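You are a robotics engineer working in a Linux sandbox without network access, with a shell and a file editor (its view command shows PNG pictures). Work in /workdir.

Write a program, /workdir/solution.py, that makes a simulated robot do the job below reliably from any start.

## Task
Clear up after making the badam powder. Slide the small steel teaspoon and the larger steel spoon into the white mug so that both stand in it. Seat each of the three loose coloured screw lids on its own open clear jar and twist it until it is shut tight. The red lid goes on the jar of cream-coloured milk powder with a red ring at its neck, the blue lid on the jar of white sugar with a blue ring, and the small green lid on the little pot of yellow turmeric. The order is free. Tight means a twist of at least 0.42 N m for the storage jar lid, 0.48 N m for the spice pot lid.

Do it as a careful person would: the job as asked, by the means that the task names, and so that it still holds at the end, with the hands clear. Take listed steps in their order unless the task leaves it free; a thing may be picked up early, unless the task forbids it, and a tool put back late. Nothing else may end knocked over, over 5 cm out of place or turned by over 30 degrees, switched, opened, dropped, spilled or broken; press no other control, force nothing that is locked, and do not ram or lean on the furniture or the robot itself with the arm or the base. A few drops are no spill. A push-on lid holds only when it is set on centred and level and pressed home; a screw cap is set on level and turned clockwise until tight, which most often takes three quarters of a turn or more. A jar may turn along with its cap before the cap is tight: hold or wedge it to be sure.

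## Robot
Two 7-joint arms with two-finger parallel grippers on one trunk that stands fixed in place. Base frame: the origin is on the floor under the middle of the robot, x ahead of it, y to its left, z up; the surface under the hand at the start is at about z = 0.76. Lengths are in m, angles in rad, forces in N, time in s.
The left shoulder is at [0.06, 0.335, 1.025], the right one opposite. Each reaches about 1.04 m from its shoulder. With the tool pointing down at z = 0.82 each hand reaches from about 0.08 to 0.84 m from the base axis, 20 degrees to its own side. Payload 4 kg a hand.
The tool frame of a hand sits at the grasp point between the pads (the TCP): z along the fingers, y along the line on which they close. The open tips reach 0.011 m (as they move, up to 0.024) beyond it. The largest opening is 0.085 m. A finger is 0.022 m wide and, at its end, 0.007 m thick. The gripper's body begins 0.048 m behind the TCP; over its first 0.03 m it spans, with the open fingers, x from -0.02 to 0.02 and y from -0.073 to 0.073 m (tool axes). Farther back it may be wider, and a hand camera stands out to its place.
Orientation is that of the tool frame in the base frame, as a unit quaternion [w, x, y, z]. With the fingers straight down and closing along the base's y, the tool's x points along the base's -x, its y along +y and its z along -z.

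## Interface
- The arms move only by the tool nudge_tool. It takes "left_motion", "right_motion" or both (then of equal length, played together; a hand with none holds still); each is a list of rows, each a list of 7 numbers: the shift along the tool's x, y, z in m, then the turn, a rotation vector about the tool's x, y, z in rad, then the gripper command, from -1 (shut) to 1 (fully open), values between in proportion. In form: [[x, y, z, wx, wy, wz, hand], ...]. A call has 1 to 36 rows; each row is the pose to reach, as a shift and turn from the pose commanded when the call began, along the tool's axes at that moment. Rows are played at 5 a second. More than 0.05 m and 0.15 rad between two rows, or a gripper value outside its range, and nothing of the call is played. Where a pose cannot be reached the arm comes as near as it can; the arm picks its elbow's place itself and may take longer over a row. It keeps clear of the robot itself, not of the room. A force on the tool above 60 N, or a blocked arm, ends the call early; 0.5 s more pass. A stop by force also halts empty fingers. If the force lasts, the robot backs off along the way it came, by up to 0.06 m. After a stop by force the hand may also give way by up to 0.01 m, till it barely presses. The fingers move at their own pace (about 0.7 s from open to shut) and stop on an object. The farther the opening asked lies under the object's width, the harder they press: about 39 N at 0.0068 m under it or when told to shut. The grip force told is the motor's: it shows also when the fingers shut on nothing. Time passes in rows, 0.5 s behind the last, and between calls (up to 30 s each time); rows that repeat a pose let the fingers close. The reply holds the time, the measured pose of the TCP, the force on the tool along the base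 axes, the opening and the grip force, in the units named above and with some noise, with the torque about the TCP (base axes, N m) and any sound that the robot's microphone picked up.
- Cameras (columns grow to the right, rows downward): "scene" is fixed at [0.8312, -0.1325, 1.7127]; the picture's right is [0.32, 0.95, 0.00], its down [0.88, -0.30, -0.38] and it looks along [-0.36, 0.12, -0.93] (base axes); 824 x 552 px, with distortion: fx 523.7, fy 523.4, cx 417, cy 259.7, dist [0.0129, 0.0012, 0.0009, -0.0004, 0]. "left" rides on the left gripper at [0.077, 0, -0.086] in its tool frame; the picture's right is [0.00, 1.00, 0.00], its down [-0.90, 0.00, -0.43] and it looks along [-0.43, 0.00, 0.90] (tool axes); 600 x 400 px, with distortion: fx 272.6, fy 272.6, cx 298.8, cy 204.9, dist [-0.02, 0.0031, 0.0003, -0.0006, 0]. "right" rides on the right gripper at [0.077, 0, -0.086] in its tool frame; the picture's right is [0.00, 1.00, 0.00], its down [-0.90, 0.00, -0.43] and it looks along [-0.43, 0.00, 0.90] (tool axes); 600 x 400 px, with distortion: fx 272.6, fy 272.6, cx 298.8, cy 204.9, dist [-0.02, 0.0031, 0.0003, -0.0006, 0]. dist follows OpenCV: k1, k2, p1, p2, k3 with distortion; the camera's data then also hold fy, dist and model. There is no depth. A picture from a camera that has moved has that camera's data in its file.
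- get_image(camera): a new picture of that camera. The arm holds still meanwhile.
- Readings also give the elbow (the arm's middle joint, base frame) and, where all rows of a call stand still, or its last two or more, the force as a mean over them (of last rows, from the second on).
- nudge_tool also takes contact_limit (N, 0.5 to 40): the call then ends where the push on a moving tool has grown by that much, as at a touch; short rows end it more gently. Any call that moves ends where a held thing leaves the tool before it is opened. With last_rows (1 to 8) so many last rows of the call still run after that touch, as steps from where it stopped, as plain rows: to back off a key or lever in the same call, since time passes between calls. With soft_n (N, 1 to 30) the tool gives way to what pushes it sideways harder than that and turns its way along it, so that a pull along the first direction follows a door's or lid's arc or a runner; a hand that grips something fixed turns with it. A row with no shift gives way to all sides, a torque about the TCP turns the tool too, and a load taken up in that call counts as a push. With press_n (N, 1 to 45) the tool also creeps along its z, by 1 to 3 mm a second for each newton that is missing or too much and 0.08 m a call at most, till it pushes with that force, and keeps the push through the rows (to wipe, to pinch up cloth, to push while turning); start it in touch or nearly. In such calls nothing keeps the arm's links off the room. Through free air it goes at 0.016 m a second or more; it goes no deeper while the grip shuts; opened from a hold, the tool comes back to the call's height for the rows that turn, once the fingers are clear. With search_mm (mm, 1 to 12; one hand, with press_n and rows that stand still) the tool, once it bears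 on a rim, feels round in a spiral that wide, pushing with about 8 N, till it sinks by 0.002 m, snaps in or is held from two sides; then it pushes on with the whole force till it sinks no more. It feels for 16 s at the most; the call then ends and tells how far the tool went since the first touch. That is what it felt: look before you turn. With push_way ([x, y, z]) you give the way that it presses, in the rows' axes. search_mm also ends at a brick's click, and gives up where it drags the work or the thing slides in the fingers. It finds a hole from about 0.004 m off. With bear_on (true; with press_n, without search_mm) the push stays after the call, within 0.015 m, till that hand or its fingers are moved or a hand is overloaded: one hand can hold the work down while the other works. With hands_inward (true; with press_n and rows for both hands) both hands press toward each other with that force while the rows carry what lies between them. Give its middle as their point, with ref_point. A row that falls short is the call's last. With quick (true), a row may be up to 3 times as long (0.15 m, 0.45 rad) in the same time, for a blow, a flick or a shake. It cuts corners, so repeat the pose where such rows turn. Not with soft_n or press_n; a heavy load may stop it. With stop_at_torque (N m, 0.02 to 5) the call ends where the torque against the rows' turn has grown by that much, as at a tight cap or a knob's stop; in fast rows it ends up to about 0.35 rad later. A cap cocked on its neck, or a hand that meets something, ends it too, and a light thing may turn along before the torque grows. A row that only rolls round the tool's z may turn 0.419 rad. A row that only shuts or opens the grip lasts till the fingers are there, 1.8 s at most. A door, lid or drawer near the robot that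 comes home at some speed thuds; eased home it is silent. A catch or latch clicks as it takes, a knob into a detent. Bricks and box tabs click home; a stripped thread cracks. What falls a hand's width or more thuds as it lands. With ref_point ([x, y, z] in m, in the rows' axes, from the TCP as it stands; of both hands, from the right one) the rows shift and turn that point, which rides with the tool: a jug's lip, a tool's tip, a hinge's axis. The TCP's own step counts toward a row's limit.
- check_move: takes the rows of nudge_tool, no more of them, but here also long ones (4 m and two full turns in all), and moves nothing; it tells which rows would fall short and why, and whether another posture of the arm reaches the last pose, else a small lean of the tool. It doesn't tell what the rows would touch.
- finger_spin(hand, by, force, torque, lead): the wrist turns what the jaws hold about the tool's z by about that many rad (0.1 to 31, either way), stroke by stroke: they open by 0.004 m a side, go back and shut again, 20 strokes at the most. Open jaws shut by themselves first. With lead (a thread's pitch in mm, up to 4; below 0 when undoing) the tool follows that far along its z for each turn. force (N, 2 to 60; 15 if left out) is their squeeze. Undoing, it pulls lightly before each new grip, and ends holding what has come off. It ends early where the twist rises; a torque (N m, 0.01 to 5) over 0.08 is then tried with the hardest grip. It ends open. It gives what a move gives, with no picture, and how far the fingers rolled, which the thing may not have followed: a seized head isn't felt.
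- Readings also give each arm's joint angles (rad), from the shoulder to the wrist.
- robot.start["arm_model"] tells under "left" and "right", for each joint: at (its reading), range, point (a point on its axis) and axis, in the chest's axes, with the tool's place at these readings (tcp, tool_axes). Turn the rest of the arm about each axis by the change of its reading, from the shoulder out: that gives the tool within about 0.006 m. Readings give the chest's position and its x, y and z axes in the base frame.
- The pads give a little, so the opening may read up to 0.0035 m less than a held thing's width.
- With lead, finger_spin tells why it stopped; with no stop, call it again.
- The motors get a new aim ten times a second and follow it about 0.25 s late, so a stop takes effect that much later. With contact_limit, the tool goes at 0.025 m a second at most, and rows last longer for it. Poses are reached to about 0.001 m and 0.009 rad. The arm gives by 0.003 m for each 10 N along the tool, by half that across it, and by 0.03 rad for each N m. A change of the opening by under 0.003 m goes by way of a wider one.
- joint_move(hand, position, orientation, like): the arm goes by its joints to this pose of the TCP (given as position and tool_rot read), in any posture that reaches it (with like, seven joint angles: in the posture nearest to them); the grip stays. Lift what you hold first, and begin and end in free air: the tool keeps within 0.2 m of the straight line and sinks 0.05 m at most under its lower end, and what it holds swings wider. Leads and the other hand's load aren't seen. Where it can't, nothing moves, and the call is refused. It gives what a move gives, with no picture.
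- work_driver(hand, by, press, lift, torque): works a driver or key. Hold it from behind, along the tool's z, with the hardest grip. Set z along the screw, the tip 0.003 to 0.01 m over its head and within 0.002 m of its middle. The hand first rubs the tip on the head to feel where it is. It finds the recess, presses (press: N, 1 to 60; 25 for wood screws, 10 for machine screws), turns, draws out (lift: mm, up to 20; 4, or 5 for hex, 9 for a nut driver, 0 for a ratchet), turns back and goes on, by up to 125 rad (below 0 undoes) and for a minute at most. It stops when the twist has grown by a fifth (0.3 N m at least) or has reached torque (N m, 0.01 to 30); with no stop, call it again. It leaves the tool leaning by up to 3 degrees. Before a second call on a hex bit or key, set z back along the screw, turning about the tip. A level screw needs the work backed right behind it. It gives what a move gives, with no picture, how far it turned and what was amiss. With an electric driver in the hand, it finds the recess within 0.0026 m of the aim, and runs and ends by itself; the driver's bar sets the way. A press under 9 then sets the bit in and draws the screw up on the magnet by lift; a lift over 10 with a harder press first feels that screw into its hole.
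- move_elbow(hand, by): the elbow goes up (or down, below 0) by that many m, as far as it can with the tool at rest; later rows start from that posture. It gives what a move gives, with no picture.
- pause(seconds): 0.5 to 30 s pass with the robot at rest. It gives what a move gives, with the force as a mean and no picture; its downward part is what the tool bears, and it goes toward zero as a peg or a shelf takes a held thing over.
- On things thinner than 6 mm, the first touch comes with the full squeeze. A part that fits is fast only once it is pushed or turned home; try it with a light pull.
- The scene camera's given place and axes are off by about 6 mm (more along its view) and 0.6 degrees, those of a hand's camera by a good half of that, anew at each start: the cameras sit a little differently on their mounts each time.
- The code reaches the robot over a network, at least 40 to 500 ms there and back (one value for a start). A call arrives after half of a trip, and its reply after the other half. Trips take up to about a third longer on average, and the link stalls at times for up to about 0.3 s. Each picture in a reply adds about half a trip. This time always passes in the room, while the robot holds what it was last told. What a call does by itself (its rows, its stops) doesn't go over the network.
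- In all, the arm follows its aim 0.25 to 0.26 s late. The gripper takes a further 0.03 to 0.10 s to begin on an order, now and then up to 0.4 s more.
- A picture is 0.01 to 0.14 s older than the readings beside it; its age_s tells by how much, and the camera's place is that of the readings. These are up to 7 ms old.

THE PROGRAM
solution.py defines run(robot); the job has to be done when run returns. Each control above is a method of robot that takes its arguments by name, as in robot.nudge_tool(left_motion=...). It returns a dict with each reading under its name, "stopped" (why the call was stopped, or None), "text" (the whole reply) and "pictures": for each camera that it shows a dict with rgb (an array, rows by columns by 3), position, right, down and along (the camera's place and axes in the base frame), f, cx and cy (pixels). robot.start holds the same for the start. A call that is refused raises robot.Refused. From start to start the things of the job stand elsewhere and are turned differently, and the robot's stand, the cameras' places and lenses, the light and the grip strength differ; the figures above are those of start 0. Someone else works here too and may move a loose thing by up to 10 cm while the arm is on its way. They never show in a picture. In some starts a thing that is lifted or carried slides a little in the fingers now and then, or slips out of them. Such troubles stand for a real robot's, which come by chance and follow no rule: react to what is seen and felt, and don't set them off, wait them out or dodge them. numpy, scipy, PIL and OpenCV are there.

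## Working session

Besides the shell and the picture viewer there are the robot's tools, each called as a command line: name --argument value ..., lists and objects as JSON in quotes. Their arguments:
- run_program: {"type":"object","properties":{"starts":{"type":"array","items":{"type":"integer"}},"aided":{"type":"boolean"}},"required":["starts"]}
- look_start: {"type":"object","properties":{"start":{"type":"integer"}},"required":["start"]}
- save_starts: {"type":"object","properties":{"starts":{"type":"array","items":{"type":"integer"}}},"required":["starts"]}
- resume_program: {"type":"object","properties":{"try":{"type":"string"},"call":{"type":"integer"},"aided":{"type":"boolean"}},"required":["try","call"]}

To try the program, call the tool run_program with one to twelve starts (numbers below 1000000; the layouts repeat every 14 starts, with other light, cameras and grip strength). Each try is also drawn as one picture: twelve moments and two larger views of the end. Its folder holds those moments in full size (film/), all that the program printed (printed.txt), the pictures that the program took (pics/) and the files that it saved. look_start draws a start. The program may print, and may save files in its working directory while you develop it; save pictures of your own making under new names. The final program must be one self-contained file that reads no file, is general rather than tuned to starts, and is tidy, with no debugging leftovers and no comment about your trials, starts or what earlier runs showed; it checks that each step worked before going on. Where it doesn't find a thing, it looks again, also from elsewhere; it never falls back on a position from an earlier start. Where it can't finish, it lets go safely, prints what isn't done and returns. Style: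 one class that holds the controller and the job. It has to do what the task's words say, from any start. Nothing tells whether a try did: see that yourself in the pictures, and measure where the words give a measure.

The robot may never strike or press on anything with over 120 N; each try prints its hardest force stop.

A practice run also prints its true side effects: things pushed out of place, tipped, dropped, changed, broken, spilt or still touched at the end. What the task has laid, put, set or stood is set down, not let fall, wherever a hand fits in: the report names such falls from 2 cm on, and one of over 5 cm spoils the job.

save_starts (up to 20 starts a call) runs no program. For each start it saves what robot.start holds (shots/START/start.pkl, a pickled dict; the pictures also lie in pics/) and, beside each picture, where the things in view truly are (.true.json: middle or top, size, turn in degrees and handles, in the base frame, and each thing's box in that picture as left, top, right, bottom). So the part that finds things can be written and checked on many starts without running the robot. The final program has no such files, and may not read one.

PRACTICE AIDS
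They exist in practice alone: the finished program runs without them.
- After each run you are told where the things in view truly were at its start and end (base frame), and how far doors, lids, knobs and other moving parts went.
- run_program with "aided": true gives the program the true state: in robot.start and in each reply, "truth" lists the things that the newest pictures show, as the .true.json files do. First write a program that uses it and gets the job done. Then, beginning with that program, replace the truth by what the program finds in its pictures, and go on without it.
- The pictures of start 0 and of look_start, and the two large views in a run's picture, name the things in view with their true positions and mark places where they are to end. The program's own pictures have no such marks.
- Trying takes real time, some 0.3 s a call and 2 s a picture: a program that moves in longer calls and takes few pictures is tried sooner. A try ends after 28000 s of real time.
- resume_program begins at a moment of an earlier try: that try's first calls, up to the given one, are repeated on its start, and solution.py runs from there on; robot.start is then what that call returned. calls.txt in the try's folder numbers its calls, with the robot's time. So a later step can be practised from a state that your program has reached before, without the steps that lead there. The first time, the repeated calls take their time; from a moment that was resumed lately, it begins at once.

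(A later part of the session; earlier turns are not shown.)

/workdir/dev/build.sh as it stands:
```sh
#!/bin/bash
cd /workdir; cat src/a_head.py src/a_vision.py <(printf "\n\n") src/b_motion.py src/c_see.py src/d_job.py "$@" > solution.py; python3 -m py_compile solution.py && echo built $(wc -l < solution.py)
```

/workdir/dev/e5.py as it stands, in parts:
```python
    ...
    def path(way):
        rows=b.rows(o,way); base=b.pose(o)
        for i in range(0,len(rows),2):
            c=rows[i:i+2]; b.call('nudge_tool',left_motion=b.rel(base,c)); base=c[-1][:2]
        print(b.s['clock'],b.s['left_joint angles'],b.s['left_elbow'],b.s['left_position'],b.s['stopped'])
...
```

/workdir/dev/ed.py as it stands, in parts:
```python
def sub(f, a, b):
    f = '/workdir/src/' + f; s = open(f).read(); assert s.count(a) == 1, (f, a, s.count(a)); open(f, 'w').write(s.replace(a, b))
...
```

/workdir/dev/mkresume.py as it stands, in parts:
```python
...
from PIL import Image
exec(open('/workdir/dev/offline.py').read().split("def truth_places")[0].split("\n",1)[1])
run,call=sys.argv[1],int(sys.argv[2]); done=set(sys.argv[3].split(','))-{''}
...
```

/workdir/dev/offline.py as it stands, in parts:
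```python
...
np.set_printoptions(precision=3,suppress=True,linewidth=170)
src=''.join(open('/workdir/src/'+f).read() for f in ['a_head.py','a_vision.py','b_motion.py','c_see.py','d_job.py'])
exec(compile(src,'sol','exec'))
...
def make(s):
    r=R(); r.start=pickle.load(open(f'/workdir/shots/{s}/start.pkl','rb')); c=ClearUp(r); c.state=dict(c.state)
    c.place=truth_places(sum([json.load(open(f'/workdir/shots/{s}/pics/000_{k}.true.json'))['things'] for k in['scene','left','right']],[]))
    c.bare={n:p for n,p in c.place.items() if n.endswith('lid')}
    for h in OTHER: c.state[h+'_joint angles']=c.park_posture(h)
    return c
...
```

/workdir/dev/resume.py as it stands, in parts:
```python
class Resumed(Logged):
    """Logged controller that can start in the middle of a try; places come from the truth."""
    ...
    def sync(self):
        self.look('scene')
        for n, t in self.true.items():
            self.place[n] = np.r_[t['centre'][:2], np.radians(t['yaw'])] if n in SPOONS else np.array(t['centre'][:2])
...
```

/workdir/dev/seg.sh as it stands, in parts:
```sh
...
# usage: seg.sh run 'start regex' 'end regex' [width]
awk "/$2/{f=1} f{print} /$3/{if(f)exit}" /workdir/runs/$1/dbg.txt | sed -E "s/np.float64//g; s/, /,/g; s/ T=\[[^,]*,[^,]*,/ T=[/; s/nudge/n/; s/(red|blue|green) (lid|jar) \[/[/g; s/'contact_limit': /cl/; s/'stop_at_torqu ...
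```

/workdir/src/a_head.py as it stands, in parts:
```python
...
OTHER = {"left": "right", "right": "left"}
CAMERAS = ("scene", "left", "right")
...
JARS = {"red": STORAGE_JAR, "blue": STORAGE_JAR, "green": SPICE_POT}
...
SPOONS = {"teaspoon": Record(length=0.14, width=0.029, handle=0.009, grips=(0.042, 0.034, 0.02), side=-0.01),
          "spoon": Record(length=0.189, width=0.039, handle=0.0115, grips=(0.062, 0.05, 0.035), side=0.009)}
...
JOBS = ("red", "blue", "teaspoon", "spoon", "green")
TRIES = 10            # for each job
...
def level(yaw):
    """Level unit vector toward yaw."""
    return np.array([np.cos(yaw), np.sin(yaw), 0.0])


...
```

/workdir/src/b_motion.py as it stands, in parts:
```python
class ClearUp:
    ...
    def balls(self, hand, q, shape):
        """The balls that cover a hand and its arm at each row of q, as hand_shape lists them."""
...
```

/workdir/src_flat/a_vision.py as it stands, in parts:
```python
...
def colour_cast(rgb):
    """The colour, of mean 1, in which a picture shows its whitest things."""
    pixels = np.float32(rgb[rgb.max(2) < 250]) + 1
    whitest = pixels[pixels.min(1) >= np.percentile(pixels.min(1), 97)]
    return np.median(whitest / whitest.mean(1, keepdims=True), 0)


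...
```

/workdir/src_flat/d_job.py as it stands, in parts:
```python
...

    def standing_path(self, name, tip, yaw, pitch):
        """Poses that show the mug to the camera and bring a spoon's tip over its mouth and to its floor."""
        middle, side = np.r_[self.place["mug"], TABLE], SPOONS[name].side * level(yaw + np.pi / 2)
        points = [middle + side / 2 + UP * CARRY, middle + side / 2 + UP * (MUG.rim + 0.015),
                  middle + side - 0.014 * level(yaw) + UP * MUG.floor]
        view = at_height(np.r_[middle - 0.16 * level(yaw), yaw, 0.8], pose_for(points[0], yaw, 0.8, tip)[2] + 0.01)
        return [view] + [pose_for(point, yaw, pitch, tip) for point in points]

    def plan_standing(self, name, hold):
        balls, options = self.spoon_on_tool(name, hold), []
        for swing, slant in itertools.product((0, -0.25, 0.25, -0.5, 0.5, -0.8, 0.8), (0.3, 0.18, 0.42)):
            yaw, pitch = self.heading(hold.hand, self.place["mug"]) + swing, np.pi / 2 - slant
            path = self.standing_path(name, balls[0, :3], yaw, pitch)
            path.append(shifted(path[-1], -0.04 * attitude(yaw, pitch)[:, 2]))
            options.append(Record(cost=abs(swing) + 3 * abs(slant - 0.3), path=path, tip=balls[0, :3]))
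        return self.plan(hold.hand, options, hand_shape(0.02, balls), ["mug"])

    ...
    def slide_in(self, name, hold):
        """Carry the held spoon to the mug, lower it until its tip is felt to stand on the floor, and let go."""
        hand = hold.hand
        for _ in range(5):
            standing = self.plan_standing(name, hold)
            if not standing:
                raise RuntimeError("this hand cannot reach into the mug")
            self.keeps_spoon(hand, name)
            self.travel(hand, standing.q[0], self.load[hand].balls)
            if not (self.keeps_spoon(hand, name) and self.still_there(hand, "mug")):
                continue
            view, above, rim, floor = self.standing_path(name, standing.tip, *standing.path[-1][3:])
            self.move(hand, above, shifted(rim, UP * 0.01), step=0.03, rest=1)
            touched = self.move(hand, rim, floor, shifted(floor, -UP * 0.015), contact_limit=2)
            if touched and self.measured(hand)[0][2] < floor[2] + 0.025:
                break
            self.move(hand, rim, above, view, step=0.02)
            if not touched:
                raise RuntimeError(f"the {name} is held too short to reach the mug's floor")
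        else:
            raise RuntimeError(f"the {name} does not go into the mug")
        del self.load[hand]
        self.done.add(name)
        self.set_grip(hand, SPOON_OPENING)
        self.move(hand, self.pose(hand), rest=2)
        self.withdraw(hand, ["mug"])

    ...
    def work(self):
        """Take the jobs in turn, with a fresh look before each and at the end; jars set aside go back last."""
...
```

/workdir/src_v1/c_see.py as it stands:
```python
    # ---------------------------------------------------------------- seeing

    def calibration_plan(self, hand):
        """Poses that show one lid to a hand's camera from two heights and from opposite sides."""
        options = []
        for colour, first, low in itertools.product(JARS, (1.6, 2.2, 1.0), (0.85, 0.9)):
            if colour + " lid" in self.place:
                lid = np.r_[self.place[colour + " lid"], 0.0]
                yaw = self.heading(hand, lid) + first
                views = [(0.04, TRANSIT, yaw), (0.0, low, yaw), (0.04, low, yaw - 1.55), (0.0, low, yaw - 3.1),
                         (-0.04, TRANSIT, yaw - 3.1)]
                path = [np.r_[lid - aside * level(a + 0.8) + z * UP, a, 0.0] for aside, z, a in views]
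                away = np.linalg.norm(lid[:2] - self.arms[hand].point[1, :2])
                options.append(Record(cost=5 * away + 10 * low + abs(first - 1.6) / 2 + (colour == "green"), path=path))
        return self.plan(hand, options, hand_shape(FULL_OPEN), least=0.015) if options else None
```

```bash
cd /workdir; for s in 11 7; do echo "##### $s"; sed -E 's/ T=\[[^]]*\]//; s/ p=\[ *[-0-9.]+ +[-0-9.]+ +([-0-9.]+) *\]/ z=\1/; s/np.float64//g; s/\| mug.*t0//' runs/047_start$s/dbg.txt | grep -B14 -m1 -E "PRINT|STOP" | grep -vE "picture|^--|darker" | cut -c1-190; done
```

```text
##### 11
[62] 163.0 nudge r z=0.8936 y=-2.74 pi=-0.00 F=[-0.4, -0.7, 0.2] o=0.0852 g=0.1 {'contact_limit': 5} | teaspoon [0.414, 0.007, 0.767] y23.0 t0 
     spot teaspoon 0.13 err [2. 1.] a-1 scores [0.57 0.5 ]
     plan {'cost': (0.1), 'along': (0.042), 'lean': (0.0), 'askew': (0.0), 'gap': (0.041)} right
[64] 165.6 nudge r z=0.8937 y=-2.74 pi=-0.00 F=[0.9, -0.5, 0.3] o=0.032 g=0.0  | teaspoon [0.414, 0.007, 0.767] y23.0 t0 
[65] 170.4 nudge r z=0.8026 y=-2.75 pi=-0.00 F=[-0.1, -1.3, -0.4] o=0.032 g=0.0 {'contact_limit': 5} | teaspoon [0.414, 0.007, 0.767] y23.0 t0 
[66] 171.9 nudge r z=0.8028 y=-2.75 pi=-0.00 F=[0.8, 0.0, -1.1] o=0.032 g=0.1  | teaspoon [0.414, 0.007, 0.767] y23.0 t0 
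[67] 173.8 nudge r z=0.7833 y=-2.75 pi=0.00 F=[-0.7, 0.2, 0.7] o=0.032 g=0.1 {'contact_limit': 2} | teaspoon [0.414, 0.007, 0.767] y23.0 t0  stop
[68] 175.1 nudge r z=0.7842 y=-2.76 pi=-0.00 F=[-0.3, 0.1, 2.7] o=0.0167 g=0.0  | teaspoon [0.414, 0.007, 0.767] y23.0 t0 
[69] 176.8 nudge r z=0.7842 y=-2.76 pi=-0.00 F=[-0.7, 1.4, 2.9] o=0.0121 g=0.0  | teaspoon [0.414, 0.007, 0.767] y23.0 t0 
[70] 178.0 nudge r z=0.7843 y=-2.76 pi=-0.00 F=[0.3, -1.5, 3.6] o=0.0082 g=4.5  | teaspoon [0.414, 0.007, 0.767] y23.0 t0 
[71] 179.2 nudge r z=0.7843 y=-2.76 pi=-0.00 F=[0.5, -0.2, 3.2] o=0.0082 g=27.9  | teaspoon [0.414, 0.007, 0.767] y22.0 t0 
[72] 180.2 nudge r z=0.7843 y=-2.76 pi=-0.00 F=[0.6, 0.1, 3.0] o=0.0082 g=28.3  | teaspoon [0.414, 0.007, 0.767] y22.0 t0 
[73] 181.6 nudge r z=0.7992 y=-2.76 pi=-0.00 F=[0.6, -0.2, -0.7] o=0.0082 g=27.9  | teaspoon [0.414, 0.008, 0.782] y22.0 t0 in[-26.   1.  17.] 
[74] 183.9 nudge r z=0.9626 y=-2.76 pi=-0.01 F=[-0.3, -0.1, 3.7] o=0.0002 g=31.1  | teaspoon [0.402, 0.001, 0.767] y21.0 t3 in[ 17.   7. 195.]  STOP stopped in row 8 (right hand): the held t
##### 7
[33] 95.7 nudge l z=0.8914 y=-3.12 pi=-0.00 F=[0.2, 0.1, 0.2] o=0.0853 g=0.0 {'contact_limit': 5} | spoon [0.5, 0.2, 0.769] y0.0 t0 
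     spot spoon 0.13 err [2.5 0.5] a0 scores [0.66 0.57]
     plan {'cost': (0.838), 'along': (0.062), 'lean': (0.0), 'askew': (0.0), 'gap': (0.013)} left
[35] 98.4 nudge l z=0.8915 y=-3.12 pi=-0.00 F=[-0.1, 0.0, 0.9] o=0.035 g=0.1  | spoon [0.5, 0.2, 0.769] y0.0 t0 
[36] 103.2 nudge l z=0.8031 y=-3.14 pi=0.00 F=[0.0, 0.6, -0.1] o=0.035 g=0.1 {'contact_limit': 5} | spoon [0.529, 0.259, 0.769] y-3.0 t14 
[37] 104.5 nudge l z=0.8033 y=-3.14 pi=-0.00 F=[0.7, -0.5, -0.4] o=0.035 g=0.1  | spoon [0.529, 0.259, 0.769] y-3.0 t14 
[38] 106.5 nudge l z=0.783 y=-3.14 pi=0.00 F=[0.7, -0.3, 1.6] o=0.035 g=0.1 {'contact_limit': 2} | spoon [0.529, 0.259, 0.769] y-3.0 t14  stop
[39] 107.7 nudge l z=0.7842 y=-3.14 pi=-0.00 F=[-0.6, 0.5, 2.5] o=0.0195 g=0.0  | spoon [0.529, 0.259, 0.769] y-3.0 t14 
[40] 109.3 nudge l z=0.7843 y=-3.14 pi=-0.00 F=[-1.0, 0.1, 2.7] o=0.0134 g=0.7  | spoon [0.529, 0.259, 0.769] y-3.0 t14 
[41] 110.5 nudge l z=0.7843 y=-3.14 pi=-0.00 F=[-0.2, 0.5, 2.2] o=0.0103 g=0.1  | spoon [0.529, 0.259, 0.769] y-3.0 t14 
[42] 112.2 nudge l z=0.7843 y=-3.14 pi=-0.00 F=[-0.3, -0.3, 2.3] o=0.0058 g=0.1  | spoon [0.529, 0.259, 0.769] y-3.0 t14 
[43] 113.3 nudge l z=0.784 y=-3.14 pi=-0.00 F=[-0.7, -1.5, 2.1] o=0.0001 g=26.7  | spoon [0.529, 0.259, 0.769] y-3.0 t14 
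[44] 114.7 nudge l z=0.7984 y=-3.14 pi=-0.00 F=[-0.2, 0.1, 0.4] o=0.0001 g=27.1  | spoon [0.529, 0.259, 0.769] y-3.0 t14 in[-59.  57.  30.] 
PRINT Setback: the fingers missed the spoon.
```

```bash
cd /workdir/dev; cat > /tmp/e4.py <<'E'
import sys; sys.path.insert(0,'/workdir/dev')
from ed import *
A,B,D='a_head.py','b_motion.py','d_job.py'
sub(D,"def standing_path(self, name, tip, yaw, pitch):","def standing_path(self, tip, aside, yaw, pitch):")
sub(D,"TABLE], SPOONS[name].side * level(yaw + np.pi / 2)","TABLE], aside * level(yaw + np.pi / 2)")
sub(D,"self.standing_path(name, balls[0, :3], yaw, pitch)","self.standing_path(balls[0, :3], SPOONS[name].side, yaw, pitch)")
sub(D,"self.standing_path(name, standing.tip, *standing.path[-1][3:])","self.standing_path(standing.tip, aside, *standing.path[-1][3:])")
sub(D,'''        """Carry the held spoon to the mug, lower it until its tip is felt to stand on the floor, and let go."""
        hand = hold.hand
        for _ in range(5):
''','''        """Carry the held spoon to the mug, lower it until it is felt to be at the bottom, and let go.

        Where the other spoon bars the way, it is tried more to one side or the other.
        """
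        hand = hold.hand
        for aside in SPOONS[name].side * np.array([1, -1, 1.3, 0, -1.3, 1]):
''')
E
python3 /tmp/e4.py
python3 - <<'E'
import sys,json; sys.path.insert(0,'/workdir/dev')
from offline import *
from PIL import Image
D={}
for run,s in (('044_start30002',0),('044_start329011',11)):
    c=make(s)
    D[s]=dict(bare={k:v.tolist() for k,v in c.bare.items()},home=c.place['red jar'].tolist(),cast={cam:colour_cast(np.array(Image.open(f'/workdir/runs/{run}/pics/000_{cam}.png').convert('RGB'))).tolist() for cam in CAMERAS})
open('/tmp/rs.py','w').write(f'''

def run(robot):
    global TRIES
    D = {D}
    robot.start.setdefault('pictures', {{}})
    for cam in CAMERAS: robot.start['pictures'][cam] = dict(rgb=np.full((4, 4, 3), 100, np.uint8))
    c = Resumed(robot, 0); c.sync()
    first = c.true['green lid']['centre'][2] < 0.8; d = D[0 if first else 11]
    arr = lambda d: {{k: np.array(v) for k, v in d.items()}}
    c.cast, c.bare = arr(d['cast']), arr(d['bare'])
    c.calibrated = {{'left': 'blue lid', 'right': 'red lid'}}
    c.opening = {{h: min(0.085, c.state[h + '_opening']) for h in OTHER}}
    c.capped = {{'red', 'blue'}} if first else set(JARS); c.done = set(c.capped)
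    for k in c.capped: c.place.pop(k + ' lid', None)
    global JOBS
    if first: JOBS = JOBS[:4]
    else:
        c.done.add('spoon'); c.place.pop('spoon', None); TRIES = 4
    c.work()
''')
E
./build.sh dev/logged.py dev/resume.py /tmp/rs.py
```

```text
built 1706
```

resume_program --try "044_start30002" --call 203 --aided true

```text
start 30002: the program ran to its end; ended at 552 s after 58 calls; force stops 0; side effects: none; picture: runs/048_start30002/film.png
truly, at the start (base frame, m): teaspoon middle [0.587, -0.018, 0.767], turned -84.0 degrees; mug top [0.878, 0.071, 0.767], turned 170.0 degrees; spoon middle [0.484, 0.117, 0.769], turned -168.0 degrees; storage jar middle [0.67, 0.0, 0.821], turned -90.0 degrees; storage jar middle [0.68, 0.2, 0.821], turned -90.0 degrees; spice pot middle [0.645, -0.185, 0.804], turned 155.0 degrees; storage jar lid middle [0.5, -0.12, 0.767], turned -90.0 degrees; spice pot lid middle [0.55, -0.27, 0.767], turned -90.0 degrees; storage jar lid middle [0.53, 0.3, 0.767], turned -90.0 degrees; big grinder jar lid middle [0.721, -0.346, 0.78], turned -70.0 degrees
truly, at the end (base frame, m): teaspoon middle [0.889, 0.052, 0.829], turned 178.0 degrees; mug top [0.878, 0.071, 0.767], turned 170.0 degrees; spoon middle [0.905, 0.068, 0.843], turned 171.0 degrees; storage jar middle [0.667, 0.004, 0.821], turned -90.0 degrees; storage jar middle [0.679, 0.199, 0.821], turned -92.0 degrees; spice pot middle [0.645, -0.185, 0.804], turned 155.0 degrees; spice pot lid middle [0.55, -0.27, 0.767], turned -90.0 degrees
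truly, parts that move: kitchen scale tare button slides from 0 (shut) to 2 (open) mm: -0 at the start, -0 to -0 on the way, -0 at the end; dial turns from 0 (shut) to 355 (open) degrees: 0 at the start, 0 to 0 on the way, 0 at the end; mixer speed dial turns from 0 (shut) to 120 (open) degrees: 0 at the start, 0 to 0 on the way, 0 at the end
```

```bash
cd /workdir; sed -E 's/ T=\[[^]]*\]//; s/ p=\[ *[-0-9.]+ +[-0-9.]+ +([-0-9.]+) *\]/ z=\1/; s/np.float64//g; s/\| mug.*t0//' runs/048_start30002/dbg.txt | grep -vE "picture|^--|darker|spot" | cut -c1-190 | head -40; tail -5 solution.py
```

```text
=== spoon teaspoon
[4] 431.9 joint l z=1.0102 y=2.93 pi=0.00 F=[0.4, -0.5, -0.6] o=0.0199 g=0.1  dq=0.04 | teaspoon [0.383, 0.071, 0.76] y-21.0 t18 
[5] 435.4 nudge l z=0.9519 y=2.93 pi=0.00 F=[-0.3, -0.4, 0.0] o=0.0847 g=0.0 {'contact_limit': 5} | teaspoon [0.383, 0.071, 0.76] y-21.0 t18 
[7] 439.6 nudge l z=0.8926 y=2.93 pi=0.00 F=[-0.6, -0.4, 0.5] o=0.0847 g=0.0 {'contact_limit': 5} | teaspoon [0.383, 0.071, 0.76] y-21.0 t18 
     plan {'cost': (1.376), 'along': (0.042), 'lean': (0.0), 'askew': (0.15), 'gap': (0.01)} left
[9] 441.7 nudge l z=0.8928 y=2.93 pi=0.00 F=[0.1, -0.5, -0.2] o=0.0353 g=0.1  | teaspoon [0.383, 0.071, 0.76] y-21.0 t18 
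[10] 446.4 nudge l z=0.8017 y=2.94 pi=-0.00 F=[0.2, 0.2, -0.5] o=0.0353 g=0.0 {'contact_limit': 5} | teaspoon [0.383, 0.071, 0.76] y-21.0 t18 
[11] 447.6 nudge l z=0.8019 y=2.94 pi=-0.00 F=[0.2, -0.1, -0.7] o=0.0353 g=0.0  | teaspoon [0.383, 0.071, 0.76] y-21.0 t18 
[12] 449.4 nudge l z=0.7737 y=2.94 pi=-0.00 F=[0.1, 0.0, -0.8] o=0.0353 g=0.1 {'contact_limit': 2} | teaspoon [0.383, 0.071, 0.76] y-21.0 t18 
[13] 450.7 nudge l z=0.7737 y=2.94 pi=-0.00 F=[0.3, 0.6, 1.1] o=0.0172 g=0.1  | teaspoon [0.383, 0.071, 0.76] y-20.0 t17 
[14] 451.8 nudge l z=0.7737 y=2.94 pi=-0.00 F=[-1.0, 0.7, 0.6] o=0.0123 g=0.1  | teaspoon [0.383, 0.071, 0.76] y-19.0 t12 
[15] 452.9 nudge l z=0.7738 y=2.94 pi=-0.00 F=[0.7, -0.5, 0.0] o=0.009 g=0.0  | teaspoon [0.382, 0.071, 0.759] y-16.0 t11 
[16] 453.9 nudge l z=0.7738 y=2.94 pi=-0.00 F=[-0.9, -0.1, 0.1] o=0.0079 g=14.0  | teaspoon [0.382, 0.072, 0.76] y-12.0 t11 
[17] 459.6 nudge l z=0.7738 y=2.94 pi=-0.00 F=[-0.3, -0.4, 1.2] o=0.0079 g=13.6  | teaspoon [0.382, 0.072, 0.76] y-12.0 t11 
[18] 460.8 nudge l z=0.7885 y=2.94 pi=0.00 F=[-0.1, 0.6, 0.0] o=0.0079 g=14.0  | teaspoon [0.382, 0.071, 0.774] y-12.0 t11 in[-27.  -0.  14.] 
[19] 463.3 nudge l z=1.0115 y=2.94 pi=0.00 F=[0.6, -0.9, -0.8] o=0.0079 g=13.5  | teaspoon [0.503, 0.071, 0.997] y-12.0 t11 in[-27.  -1.  15.] 
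[20] 472.4 joint l z=1.0117 y=-0.31 pi=0.80 F=[0.3, -1.4, -0.6] o=0.0079 g=13.7  dq=0.05 | teaspoon [0.718, 0.122, 0.981] y162.0 t38 in[-27.   0.  16.] 
[22] 475.4 nudge l z=0.9766 y=-0.31 pi=1.27 F=[0.2, 0.4, -0.3] o=0.0079 g=13.4  | teaspoon [0.901, 0.06, 0.946] y162.0 t65 in[-27.  -1.  15.] 
[23] 481.2 nudge l z=0.861 y=-0.31 pi=1.27 F=[0.5, 0.2, 0.7] o=0.0079 g=13.4 {'contact_limit': 2} | teaspoon [0.886, 0.06, 0.83] y162.0 t65 in[-28.   0.  16.]  stop
[24] 482.5 nudge l z=0.8615 y=-0.31 pi=1.27 F=[0.3, 1.6, 1.0] o=0.0196 g=0.1  | teaspoon [0.89, 0.059, 0.828] y162.0 t62 
[25] 484.2 nudge l z=0.8724 y=-0.31 pi=1.27 F=[0.3, -1.0, -0.7] o=0.0197 g=0.1  | teaspoon [0.89, 0.059, 0.828] y163.0 t62 
[26] 485.5 nudge l z=0.884 y=-0.31 pi=1.27 F=[-0.2, -0.7, -0.1] o=0.0197 g=0.0  | teaspoon [0.89, 0.059, 0.828] y163.0 t62 
[27] 487.0 nudge l z=0.9904 y=-0.31 pi=1.27 F=[-0.2, 0.0, -0.2] o=0.0197 g=0.1  | teaspoon [0.89, 0.059, 0.828] y163.0 t62 
[28] 492.6 joint l z=1.0597 y=-0.00 pi=0.25 F=[0.2, 0.5, -0.1] o=0.0197 g=0.0  dq=0.02 | teaspoon [0.89, 0.059, 0.828] y163.0 t62 
=== DONE teaspoon
=== spoon spoon
[32] 501.0 joint l z=1.0098 y=0.21 pi=-0.00 F=[-0.1, -0.6, -0.5] o=0.0197 g=0.0  dq=0.03 | spoon [0.483, 0.12, 0.769] y-168.0 t17 
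[33] 504.4 nudge l z=0.953 y=0.21 pi=0.00 F=[0.4, -0.2, 0.9] o=0.0848 g=0.0 {'contact_limit': 5} | spoon [0.483, 0.12, 0.769] y-168.0 t17 
[35] 509.0 nudge l z=0.8936 y=0.21 pi=0.00 F=[-0.3, 0.2, 0.5] o=0.0848 g=0.0 {'contact_limit': 5} | spoon [0.483, 0.12, 0.769] y-168.0 t17 
     plan {'cost': (0.0), 'along': (0.062), 'lean': (0.0), 'askew': (0.0), 'gap': (0.033)} left
[37] 511.2 nudge l z=0.8938 y=0.21 pi=0.00 F=[-0.2, -0.1, 0.7] o=0.0354 g=0.0  | spoon [0.483, 0.12, 0.769] y-168.0 t17 
[38] 515.9 nudge l z=0.8026 y=0.18 pi=0.00 F=[0.3, -1.5, 0.6] o=0.0354 g=0.1 {'contact_limit': 5} | spoon [0.483, 0.12, 0.769] y-168.0 t17 
[39] 517.1 nudge l z=0.8027 y=0.18 pi=0.00 F=[0.1, 0.1, -0.2] o=0.0354 g=0.0  | spoon [0.483, 0.12, 0.769] y-168.0 t17 
[40] 519.0 nudge l z=0.7833 y=0.18 pi=0.00 F=[-0.1, -0.1, 1.8] o=0.0354 g=0.1 {'contact_limit': 2} | spoon [0.483, 0.12, 0.769] y-168.0 t17  stop
[41] 520.3 nudge l z=0.7841 y=0.18 pi=0.00 F=[0.0, 1.1, 2.2] o=0.0193 g=1.3  | spoon [0.483, 0.12, 0.769] y-168.0 t17 
[42] 521.5 nudge l z=0.7842 y=0.18 pi=0.00 F=[-0.4, 2.5, 2.4] o=0.0143 g=0.2  | spoon [0.483, 0.12, 0.769] y-168.0 t17 
[43] 522.5 nudge l z=0.7842 y=0.18 pi=0.00 F=[0.2, 0.2, 3.3] o=0.0106 g=0.8  | spoon [0.483, 0.12, 0.769] y-168.0 t17 
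[44] 523.6 nudge l z=0.7843 y=0.18 pi=0.00 F=[0.6, -0.1, 3.0] o=0.0101 g=9.5  | spoon [0.483, 0.12, 0.769] y-167.0 t17 
[45] 524.6 nudge l z=0.7843 y=0.18 pi=0.00 F=[-0.5, 0.0, 3.2] o=0.0101 g=25.2  | spoon [0.483, 0.12, 0.769] y-167.0 t17 
[46] 525.9 nudge l z=0.7981 y=0.18 pi=0.00 F=[-0.1, -0.2, 0.3] o=0.0101 g=25.0  | spoon [0.482, 0.121, 0.783] y-167.0 t17 in[-34.   0.  15.] 
    global JOBS
    if first: JOBS = JOBS[:4]
    else:
        c.done.add('spoon'); c.place.pop('spoon', None); TRIES = 4
    c.work()
```

```bash
cd /workdir; cp /tmp/rs.py dev/rs_fail044.py; dev/build.sh; cp -r src src_bak8; cp solution.py final_049.py; awk 'length>120' solution.py | wc -l; python3 -m pyflakes solution.py 2>/dev/null; grep -n "SPOON_OPENING" solution.py; tail -4 solution.py
```

```text
built 1568
0
43:SPOON_OPENING = 0.032
1313:        line = (line - pinch_pose(np.zeros(3), 0.0, hold.lean, SPOON_OPENING)[:3]) @ attitude(0.0, hold.lean)


def run(robot):
    ClearUp(robot).work()
```

run_program --starts '[600012,600113,600214,600315,600416,600517,600618,600719,600820,600921,601022,601123]'

```text
start 600012: the program ran to its end; ended at 734 s after 372 calls; force stops 0; side effects: none; picture: runs/049_start600012/film.png
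truly, at the start (base frame, m): teaspoon middle [0.587, -0.018, 0.767], turned -84.0 degrees; mug top [0.878, 0.071, 0.767], turned 170.0 degrees; spoon middle [0.484, 0.117, 0.769], turned -168.0 degrees; storage jar middle [0.67, 0.0, 0.821], turned -90.0 degrees; storage jar middle [0.68, 0.2, 0.821], turned -90.0 degrees; spice pot middle [0.645, -0.185, 0.804], turned 155.0 degrees; storage jar lid middle [0.53, 0.3, 0.767], turned -90.0 degrees; storage jar lid middle [0.5, -0.12, 0.767], turned -90.0 degrees; spice pot lid middle [0.55, -0.27, 0.767], turned -90.0 degrees; big grinder jar lid middle [0.721, -0.346, 0.78], turned -70.0 degrees
truly, at the end (base frame, m): teaspoon middle [0.899, 0.073, 0.829], turned -121.0 degrees; mug top [0.878, 0.071, 0.767], turned 170.0 degrees; spoon middle [0.905, 0.067, 0.843], turned 164.0 degrees; storage jar middle [0.664, 0.009, 0.821], turned -87.0 degrees; storage jar middle [0.675, 0.205, 0.821], turned -85.0 degrees; spice pot middle [0.648, -0.177, 0.804], turned 152.0 degrees
truly, parts that move: kitchen scale tare button slides from 0 (shut) to 2 (open) mm: -0 at the start, -0 to -0 on the way, -0 at the end; mixer speed dial turns from 0 (shut) to 120 (open) degrees: 0 at the start, 0 to 0 on the way, 0 at the end; dial turns from 0 (shut) to 355 (open) degrees: 0 at the start, 0 to 0 on the way, 0 at the end
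The red lid is tight: it bore a twist of 0.60 N m.
Setback: the blue lid does not seat on its jar.
Setback: the fingers do not get round the blue jar.
The blue lid is tight: it bore a twist of 0.57 N m.
The green lid is tight: it bore a twist of 0.66 N m.

start 600113: the program ran to its end; ended at 610 s after 300 calls; force stops 0; side effects: none; picture: runs/049_start600113/film.png
truly, at the start (base frame, m): teaspoon middle [0.378, 0.178, 0.767], turned -135.0 degrees; mug top [0.862, 0.039, 0.767], turned 120.0 degrees; spoon middle [0.356, 0.368, 0.769], turned -86.0 degrees; storage jar middle [0.62, 0.0, 0.821], turned -90.0 degrees; storage jar middle [0.63, 0.2, 0.821], turned -90.0 degrees; spice pot middle [0.586, -0.149, 0.804], turned -51.0 degrees; storage jar lid middle [0.48, 0.3, 0.767], turned -90.0 degrees; storage jar lid middle [0.45, -0.12, 0.767], turned -90.0 degrees; spice pot lid middle [0.5, -0.27, 0.767], turned -90.0 degrees
truly, at the end (base frame, m): teaspoon middle [0.886, 0.037, 0.83], turned -129.0 degrees; mug top [0.863, 0.038, 0.767], turned 121.0 degrees; spoon middle [0.891, 0.033, 0.844], turned 154.0 degrees; storage jar middle [0.615, 0.007, 0.821], turned -98.0 degrees; storage jar middle [0.624, 0.203, 0.821], turned -82.0 degrees; spice pot middle [0.589, -0.141, 0.804], turned -54.0 degrees; storage jar lid middle [0.624, 0.203, 0.879], turned 17.0 degrees; dial middle [0.67, -0.525, 0.808], turned to 0.0 degrees (shut 0.0, open 355.0)
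truly, parts that move: dial turns from 0 (shut) to 355 (open) degrees: 0 at the start, 0 to 0 on the way, 0 at the end; kitchen scale tare button slides from 0 (shut) to 2 (open) mm: -0 at the start, -0 to -0 on the way, -0 at the end; mixer speed dial turns from 0 (shut) to 120 (open) degrees: 0 at the start, 0 to 0 on the way, 0 at the end; big grinder jar lid pin slides from 0 (shut) to 3 (open) mm: -0 at the start, -0 to -0 on the way, -0 at the end; mixer pulse button slides from 0 (shut) to 4 (open) mm: -0 at the start, -0 to -0 on the way, -0 at the end
The red lid is tight: it bore a twist of 0.60 N m.
The blue lid is tight: it bore a twist of 0.59 N m.
The green lid is tight: it bore a twist of 0.67 N m.

start 600214: the program ran to its end; ended at 547 s after 270 calls; force stops 0; side effects: none; picture: runs/049_start600214/film.png
truly, at the start (base frame, m): teaspoon middle [0.414, 0.022, 0.767], turned 117.0 degrees; mug top [0.927, 0.244, 0.767], turned -78.0 degrees; spoon middle [0.383, 0.276, 0.769], turned 81.0 degrees; storage jar middle [0.62, 0.0, 0.821], turned -90.0 degrees; storage jar middle [0.63, 0.2, 0.821], turned -90.0 degrees; spice pot middle [0.558, -0.171, 0.804], turned 162.0 degrees; storage jar lid middle [0.48, 0.3, 0.767], turned -90.0 degrees; storage jar lid middle [0.45, -0.12, 0.767], turned -90.0 degrees; spice pot lid middle [0.5, -0.27, 0.767], turned -90.0 degrees; big grinder jar lid middle [0.671, -0.346, 0.78], turned -70.0 degrees; almond bowl middle [0.865, 0.37, 0.783], turned -90.0 degrees; kitchen scale tare button middle [0.634, 0.645, 0.779], slid to -0.0 (shut 0.0, open 0.002); cashew bowl middle [0.825, 0.49, 0.78], turned -90.0 degrees
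truly, at the end (base frame, m): teaspoon middle [0.945, 0.234, 0.83], turned -178.0 degrees; mug top [0.927, 0.244, 0.767], turned -78.0 degrees; spoon middle [0.956, 0.251, 0.845], turned 172.0 degrees; storage jar middle [0.615, 0.008, 0.821], turned -101.0 degrees; storage jar middle [0.626, 0.204, 0.821], turned -85.0 degrees; spice pot middle [0.563, -0.165, 0.804], turned 160.0 degrees; spice pot lid middle [0.563, -0.165, 0.844], turned 10.0 degrees; storage jar lid middle [0.626, 0.204, 0.879], turned 14.0 degrees; dial middle [0.67, -0.525, 0.808], turned to 0.0 degrees (shut 0.0, open 355.0)
truly, parts that move: kitchen scale tare button slides from 0 (shut) to 2 (open) mm: -0 at the start, -0 to -0 on the way, -0 at the end; dial turns from 0 (shut) to 355 (open) degrees: 0 at the start, 0 to 0 on the way, 0 at the end; mixer speed dial turns from 0 (shut) to 120 (open) degrees: 0 at the start, 0 to 0 on the way, 0 at the end; mixer pulse button slides from 0 (shut) to 4 (open) mm: -0 at the start, -0 to -0 on the way, -0 at the end; mixer motor coupler turns from 0 (shut) to 360 (open) degrees: -0 at the start, -0 to -0 on the way, -0 at the end
The red lid is tight: it bore a twist of 0.59 N m.
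The blue lid is tight: it bore a twist of 0.60 N m.
The green lid is tight: it bore a twist of 0.67 N m.

start 600315: the program ran to its end; ended at 595 s after 287 calls; force stops 0; side effects: none; picture: runs/049_start600315/film.png
truly, at the start (base frame, m): teaspoon middle [0.534, -0.008, 0.767], turned -75.0 degrees; mug top [0.809, 0.028, 0.767], turned -121.0 degrees; spoon middle [0.524, 0.139, 0.769], turned -21.0 degrees; storage jar middle [0.67, -0.05, 0.821], turned -90.0 degrees; storage jar middle [0.68, 0.15, 0.821], turned -90.0 degrees; spice pot middle [0.725, -0.226, 0.804], turned -126.0 degrees; storage jar lid middle [0.53, 0.25, 0.767], turned -90.0 degrees; storage jar lid middle [0.5, -0.17, 0.767], turned -90.0 degrees; spice pot lid middle [0.55, -0.32, 0.767], turned -90.0 degrees; mug middle [0.8, 0.012, 0.807], turned -121.0 degrees
truly, at the end (base frame, m): teaspoon middle [0.824, 0.014, 0.828], turned -178.0 degrees; mug top [0.81, 0.027, 0.767], turned -123.0 degrees; spoon middle [0.838, 0.033, 0.845], turned 172.0 degrees; storage jar middle [0.669, -0.047, 0.821], turned -91.0 degrees; storage jar middle [0.681, 0.154, 0.821], turned -90.0 degrees; spice pot middle [0.728, -0.219, 0.804], turned -130.0 degrees
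truly, parts that move: kitchen scale tare button slides from 0 (shut) to 2 (open) mm: -0 at the start, -0 to -0 on the way, -0 at the end; dial turns from 0 (shut) to 355 (open) degrees: 0 at the start, 0 to 0 on the way, 0 at the end; mixer speed dial turns from 0 (shut) to 120 (open) degrees: 0 at the start, 0 to 0 on the way, 0 at the end; mixer pulse button slides from 0 (shut) to 4 (open) mm: -0 at the start, -0 to -0 on the way, -0 at the end
The red lid is tight: it bore a twist of 0.57 N m.
The blue lid is tight: it bore a twist of 0.61 N m.
Setback: the fingers missed the spoon.
The green lid is tight: it bore a twist of 0.66 N m.

start 600416: the program ran to its end; ended at 633 s after 296 calls; force stops 0; side effects: none; picture: runs/049_start600416/film.png
truly, at the start (base frame, m): teaspoon middle [0.552, 0.059, 0.767], turned 89.0 degrees; mug top [0.899, 0.042, 0.767], turned 16.0 degrees; spoon middle [0.529, 0.171, 0.769], turned 2.0 degrees; storage jar middle [0.72, 0.05, 0.821], turned -90.0 degrees; storage jar middle [0.73, 0.25, 0.821], turned -90.0 degrees; spice pot middle [0.784, -0.147, 0.804], turned -2.0 degrees; storage jar lid middle [0.55, -0.07, 0.767], turned -90.0 degrees; storage jar lid middle [0.58, 0.35, 0.767], turned -90.0 degrees
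truly, at the end (base frame, m): teaspoon middle [0.919, 0.049, 0.83], turned -108.0 degrees; mug top [0.899, 0.042, 0.767], turned 16.0 degrees; spoon middle [0.926, 0.034, 0.844], turned 149.0 degrees; storage jar middle [0.725, 0.051, 0.821], turned -93.0 degrees; storage jar middle [0.729, 0.253, 0.821], turned -87.0 degrees; spice pot middle [0.788, -0.141, 0.804], turned -4.0 degrees
truly, parts that move: kitchen scale tare button slides from 0 (shut) to 2 (open) mm: -0 at the start, -0 to -0 on the way, -0 at the end; dial turns from 0 (shut) to 355 (open) degrees: 0 at the start, 0 to 0 on the way, 0 at the end; mixer speed dial turns from 0 (shut) to 120 (open) degrees: 0 at the start, 0 to 0 on the way, 0 at the end; big grinder jar lid pin slides from 0 (shut) to 3 (open) mm: -0 at the start, -0 to -0 on the way, -0 at the end; mixer pulse button slides from 0 (shut) to 4 (open) mm: -0 at the start, -0 to -0 on the way, -0 at the end
The red lid is tight: it bore a twist of 0.59 N m.
The blue lid is tight: it bore a twist of 0.59 N m.
The green lid is tight: it bore a twist of 0.65 N m.

start 600517: the program ran to its end; ended at 584 s after 279 calls; force stops 0; side effects: none; picture: runs/049_start600517/film.png
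truly, at the start (base frame, m): teaspoon middle [0.476, -0.055, 0.767], turned 87.0 degrees; mug top [0.859, 0.166, 0.767], turned 19.0 degrees; spoon middle [0.481, 0.276, 0.769], turned 79.0 degrees; storage jar middle [0.72, 0.05, 0.821], turned -90.0 degrees; storage jar middle [0.73, 0.25, 0.821], turned -90.0 degrees; spice pot middle [0.689, -0.115, 0.804], turned 107.0 degrees; storage jar lid middle [0.55, -0.07, 0.767], turned -90.0 degrees; storage jar lid middle [0.58, 0.35, 0.767], turned -90.0 degrees; spice pot lid middle [0.6, -0.22, 0.767], turned -90.0 degrees
truly, at the end (base frame, m): teaspoon middle [0.874, 0.155, 0.828], turned -162.0 degrees; mug top [0.859, 0.165, 0.767], turned 19.0 degrees; spoon middle [0.887, 0.173, 0.844], turned 179.0 degrees; storage jar middle [0.723, 0.049, 0.821], turned -90.0 degrees; storage jar middle [0.729, 0.254, 0.821], turned -85.0 degrees; spice pot middle [0.691, -0.107, 0.804], turned 97.0 degrees
truly, parts that move: kitchen scale tare button slides from 0 (shut) to 2 (open) mm: -0 at the start, -0 to -0 on the way, -0 at the end; dial turns from 0 (shut) to 355 (open) degrees: 0 at the start, 0 to 0 on the way, 0 at the end; mixer speed dial turns from 0 (shut) to 120 (open) degrees: 0 at the start, 0 to 0 on the way, 0 at the end; mixer pulse button slides from 0 (shut) to 4 (open) mm: -0 at the start, -0 to -0 on the way, -0 at the end; mixer motor coupler turns from 0 (shut) to 360 (open) degrees: -0 at the start, -0 to -0 on the way, -0 at the end
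The red lid is tight: it bore a twist of 0.57 N m.
The blue lid is tight: it bore a twist of 0.58 N m.
The green lid is tight: it bore a twist of 0.64 N m.

start 600618: the program ran to its end; ended at 640 s after 295 calls; force stops 0; side effects: none; picture: runs/049_start600618/film.png
truly, at the start (base frame, m): teaspoon middle [0.467, 0.057, 0.767], turned 133.0 degrees; mug top [0.94, 0.107, 0.767], turned 147.0 degrees; spoon middle [0.5, 0.15, 0.769], turned 0.0 degrees; storage jar middle [0.67, 0.0, 0.821], turned -90.0 degrees; storage jar middle [0.68, 0.2, 0.821], turned -90.0 degrees; spice pot middle [0.604, -0.156, 0.804], turned -129.0 degrees; storage jar lid middle [0.53, 0.3, 0.767], turned -90.0 degrees; storage jar lid middle [0.5, -0.12, 0.767], turned -90.0 degrees; spice pot lid middle [0.55, -0.27, 0.767], turned -90.0 degrees
truly, at the end (base frame, m): teaspoon middle [0.96, 0.094, 0.832], turned 176.0 degrees; spoon middle [0.968, 0.106, 0.843], turned 165.0 degrees; storage jar middle [0.664, 0.0, 0.821], turned -89.0 degrees; storage jar middle [0.68, 0.207, 0.821], turned -89.0 degrees; spice pot middle [0.606, -0.15, 0.804], turned -132.0 degrees
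truly, parts that move: kitchen scale tare button slides from 0 (shut) to 2 (open) mm: -0 at the start, -0 to -0 on the way, -0 at the end; dial turns from 0 (shut) to 355 (open) degrees: 0 at the start, 0 to 0 on the way, 0 at the end; mixer speed dial turns from 0 (shut) to 120 (open) degrees: 0 at the start, 0 to 0 on the way, 0 at the end; mixer pulse button slides from 0 (shut) to 4 (open) mm: -0 at the start, -0 to -0 on the way, -0 at the end
The red lid is tight: it bore a twist of 0.64 N m.
The blue lid is tight: it bore a twist of 0.63 N m.
The green lid is tight: it bore a twist of 0.62 N m.

start 600719: the program ran to its end; ended at 598 s after 291 calls; force stops 0; side effects: none; picture: runs/049_start600719/film.png
truly, at the start (base frame, m): teaspoon middle [0.469, 0.084, 0.767], turned 106.0 degrees; mug top [0.906, 0.189, 0.767], turned 154.0 degrees; spoon middle [0.5, 0.2, 0.769], turned 0.0 degrees; storage jar middle [0.67, 0.05, 0.821], turned -90.0 degrees; storage jar middle [0.68, 0.25, 0.821], turned -90.0 degrees; spice pot middle [0.662, -0.135, 0.804], turned 25.0 degrees; storage jar lid middle [0.53, 0.35, 0.767], turned -90.0 degrees; storage jar lid middle [0.5, -0.07, 0.767], turned -90.0 degrees; spice pot lid middle [0.55, -0.22, 0.767], turned -90.0 degrees; big grinder jar lid middle [0.721, -0.296, 0.78], turned -70.0 degrees
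truly, at the end (base frame, m): teaspoon middle [0.922, 0.182, 0.828], turned -166.0 degrees; mug top [0.906, 0.189, 0.767], turned 154.0 degrees; spoon middle [0.93, 0.196, 0.848], turned 170.0 degrees; storage jar middle [0.673, 0.051, 0.821], turned -89.0 degrees; storage jar middle [0.68, 0.255, 0.821], turned -85.0 degrees; spice pot middle [0.665, -0.127, 0.804], turned 23.0 degrees
truly, parts that move: kitchen scale tare button slides from 0 (shut) to 2 (open) mm: -0 at the start, -0 to -0 on the way, -0 at the end; dial turns from 0 (shut) to 355 (open) degrees: 0 at the start, 0 to 0 on the way, 0 at the end; mixer speed dial turns from 0 (shut) to 120 (open) degrees: 0 at the start, 0 to 0 on the way, 0 at the end; mixer pulse button slides from 0 (shut) to 4 (open) mm: -0 at the start, -0 to -0 on the way, -0 at the end
The red lid is tight: it bore a twist of 0.61 N m.
The blue lid is tight: it bore a twist of 0.62 N m.
Setback: the fingers missed the spoon.
The green lid is tight: it bore a twist of 0.65 N m.

start 600820: the program ran to its end; ended at 698 s after 299 calls; force stops 0; side effects: none; picture: runs/049_start600820/film.png
truly, at the start (base frame, m): teaspoon middle [0.516, 0.042, 0.767], turned -16.0 degrees; mug top [0.914, 0.176, 0.767], turned 131.0 degrees; spoon middle [0.461, 0.149, 0.769], turned 6.0 degrees; storage jar middle [0.67, 0.05, 0.821], turned -90.0 degrees; storage jar middle [0.68, 0.25, 0.821], turned -90.0 degrees; spice pot middle [0.723, -0.146, 0.804], turned 101.0 degrees; storage jar lid middle [0.5, -0.07, 0.767], turned -90.0 degrees; storage jar lid middle [0.53, 0.35, 0.767], turned -90.0 degrees; spice pot lid middle [0.55, -0.22, 0.767], turned -90.0 degrees; big grinder jar lid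 middle [0.721, -0.296, 0.78], turned -70.0 degrees
truly, at the end (base frame, m): teaspoon middle [0.919, 0.161, 0.826], turned 160.0 degrees; mug top [0.914, 0.175, 0.767], turned 130.0 degrees; spoon middle [0.945, 0.176, 0.846], turned 168.0 degrees; storage jar middle [0.667, 0.051, 0.821], turned -88.0 degrees; storage jar middle [0.683, 0.256, 0.821], turned -87.0 degrees; spice pot middle [0.726, -0.138, 0.804], turned 100.0 degrees
truly, parts that move: kitchen scale tare button slides from 0 (shut) to 2 (open) mm: -0 at the start, -0 to -0 on the way, -0 at the end; dial turns from 0 (shut) to 355 (open) degrees: 0 at the start, 0 to 0 on the way, 0 at the end; mixer speed dial turns from 0 (shut) to 120 (open) degrees: 0 at the start, 0 to 0 on the way, 0 at the end; mixer pulse button slides from 0 (shut) to 4 (open) mm: -0 at the start, -0 to -0 on the way, -0 at the end; mixer motor coupler turns from 0 (shut) to 360 (open) degrees: -0 at the start, -0 to -0 on the way, -0 at the end
The red lid is tight: it bore a twist of 0.62 N m.
The blue lid is tight: it bore a twist of 0.60 N m.
Setback: the fingers missed the teaspoon.
The green lid is tight: it bore a twist of 0.65 N m.

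start 600921: the program ran to its end; ended at 674 s after 289 calls; force stops 0; side effects: none; picture: runs/049_start600921/film.png
truly, at the start (base frame, m): teaspoon middle [0.429, -0.019, 0.767], turned -59.0 degrees; mug top [0.981, 0.165, 0.767], turned 144.0 degrees; spoon middle [0.453, 0.14, 0.769], turned -168.0 degrees; storage jar middle [0.67, -0.05, 0.821], turned -90.0 degrees; storage jar middle [0.68, 0.15, 0.821], turned -90.0 degrees; spice pot middle [0.745, -0.233, 0.804], turned -127.0 degrees; storage jar lid middle [0.5, -0.17, 0.767], turned -90.0 degrees; storage jar lid middle [0.53, 0.25, 0.767], turned -90.0 degrees; spice pot lid middle [0.55, -0.32, 0.767], turned -90.0 degrees
truly, at the end (base frame, m): teaspoon middle [0.998, 0.154, 0.829], turned 179.0 degrees; spoon middle [1.011, 0.17, 0.845], turned 169.0 degrees; storage jar middle [0.667, -0.047, 0.821], turned -92.0 degrees; storage jar middle [0.679, 0.153, 0.821], turned -88.0 degrees; spice pot middle [0.747, -0.226, 0.804], turned -130.0 degrees
truly, parts that move: dial turns from 0 (shut) to 355 (open) degrees: 0 at the start, 0 to 0 on the way, 0 at the end; mixer speed dial turns from 0 (shut) to 120 (open) degrees: 0 at the start, 0 to 0 on the way, 0 at the end; kitchen scale tare button slides from 0 (shut) to 2 (open) mm: -0 at the start, -0 to -0 on the way, -0 at the end; mixer pulse button slides from 0 (shut) to 4 (open) mm: -0 at the start, -0 to -0 on the way, -0 at the end; mixer motor coupler turns from 0 (shut) to 360 (open) degrees: -0 at the start, -0 to -0 on the way, -0 at the end
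The red lid is tight: it bore a twist of 0.58 N m.
The blue lid is tight: it bore a twist of 0.62 N m.
The green lid is tight: it bore a twist of 0.59 N m.

start 601022: the program ran to its end; ended at 1116 s after 488 calls; force stops 0; side effects: teaspoon on the floor; picture: runs/049_start601022/film.png
truly, at the start (base frame, m): teaspoon middle [0.386, -0.063, 0.767], turned -22.0 degrees; mug top [0.88, -0.057, 0.767], turned 21.0 degrees; spoon middle [0.43, 0.083, 0.769], turned 143.0 degrees; storage jar middle [0.62, -0.05, 0.821], turned -90.0 degrees; storage jar middle [0.63, 0.15, 0.821], turned -90.0 degrees; spice pot middle [0.676, -0.224, 0.804], turned -12.0 degrees; storage jar lid middle [0.48, 0.25, 0.767], turned -90.0 degrees; spice pot lid middle [0.5, -0.32, 0.767], turned -90.0 degrees; storage jar lid middle [0.45, -0.17, 0.767], turned -90.0 degrees; big grinder jar lid middle [0.671, -0.396, 0.78], turned -70.0 degrees; dial middle [0.67, -0.575, 0.808], turned to 0.0 degrees (shut 0.0, open 355.0)
truly, at the end (base frame, m): teaspoon middle [0.28, 0.253, 0.007], turned -169.0 degrees; mug top [0.88, -0.057, 0.767], turned 21.0 degrees; spoon middle [0.908, -0.062, 0.844], turned 153.0 degrees; storage jar middle [0.617, -0.043, 0.821], turned -108.0 degrees; storage jar middle [0.629, 0.152, 0.821], turned -88.0 degrees; spice pot middle [0.678, -0.217, 0.804], turned -15.0 degrees
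truly, parts that move: dial turns from 0 (shut) to 355 (open) degrees: 0 at the start, 0 to 0 on the way, 0 at the end; kitchen scale tare button slides from 0 (shut) to 2 (open) mm: -0 at the start, -0 to -0 on the way, -0 at the end; mixer speed dial turns from 0 (shut) to 120 (open) degrees: 0 at the start, 0 to 0 on the way, 0 at the end; mixer pulse button slides from 0 (shut) to 4 (open) mm: -0 at the start, -0 to -0 on the way, -0 at the end; mixer motor coupler turns from 0 (shut) to 360 (open) degrees: -0 at the start, -0 to -0 on the way, -0 at the end; big grinder jar lid pin slides from 0 (shut) to 3 (open) mm: -0 at the start, -0 to -0 on the way, -0 at the end
The red lid is tight: it bore a twist of 0.57 N m.
The blue lid is tight: it bore a twist of 0.58 N m.
Setback: the right hand stopped short: stopped in row 8 (right hand): the held thing left the tool; the commanded pose is now the measured one.
Setback: the teaspoon is not to be seen where it was.
Setback: the teaspoon is not to be seen where it was.
The green lid is tight: it bore a twist of 0.67 N m.
Setback: the teaspoon is not to be seen where it was.
Setback: the teaspoon is not to be seen where it was.
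Setback: the teaspoon is not to be seen where it was.
Setback: the teaspoon is not to be seen where it was.
Setback: the teaspoon is not to be seen where it was.
Setback: the teaspoon is not to be seen where it was.
Setback: the teaspoon is not to be seen where it was.
Not done: the teaspoon is not in the mug.

start 601123: the program ran to its end; ended at 689 s after 303 calls; force stops 0; side effects: none; picture: runs/049_start601123/film.png
truly, at the start (base frame, m): teaspoon middle [0.447, 0.034, 0.767], turned -179.0 degrees; mug top [0.93, 0.022, 0.767], turned -120.0 degrees; spoon middle [0.514, 0.182, 0.769], turned 176.0 degrees; storage jar middle [0.67, 0.0, 0.821], turned -90.0 degrees; storage jar middle [0.68, 0.2, 0.821], turned -90.0 degrees; spice pot middle [0.738, -0.188, 0.804], turned -9.0 degrees; storage jar lid middle [0.53, 0.3, 0.767], turned -90.0 degrees; storage jar lid middle [0.5, -0.12, 0.767], turned -90.0 degrees; spice pot lid middle [0.55, -0.27, 0.767], turned -90.0 degrees
truly, at the end (base frame, m): teaspoon middle [0.948, 0.015, 0.828], turned -149.0 degrees; mug top [0.93, 0.022, 0.767], turned -120.0 degrees; spoon middle [0.955, 0.012, 0.843], turned 147.0 degrees; storage jar middle [0.669, 0.001, 0.821], turned -90.0 degrees; storage jar middle [0.681, 0.202, 0.821], turned -100.0 degrees; spice pot middle [0.739, -0.181, 0.804], turned -10.0 degrees
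truly, parts that move: kitchen scale tare button slides from 0 (shut) to 2 (open) mm: -0 at the start, -0 to -0 on the way, -0 at the end; dial turns from 0 (shut) to 355 (open) degrees: 0 at the start, 0 to 0 on the way, 0 at the end; big grinder jar lid pin slides from 0 (shut) to 3 (open) mm: -0 at the start, -0 to -0 on the way, -0 at the end; mixer speed dial turns from 0 (shut) to 120 (open) degrees: 0 at the start, 0 to 0 on the way, 0 at the end
The red lid is tight: it bore a twist of 0.65 N m.
The blue lid is tight: it bore a twist of 0.58 N m.
The green lid is tight: it bore a twist of 0.65 N m.
```

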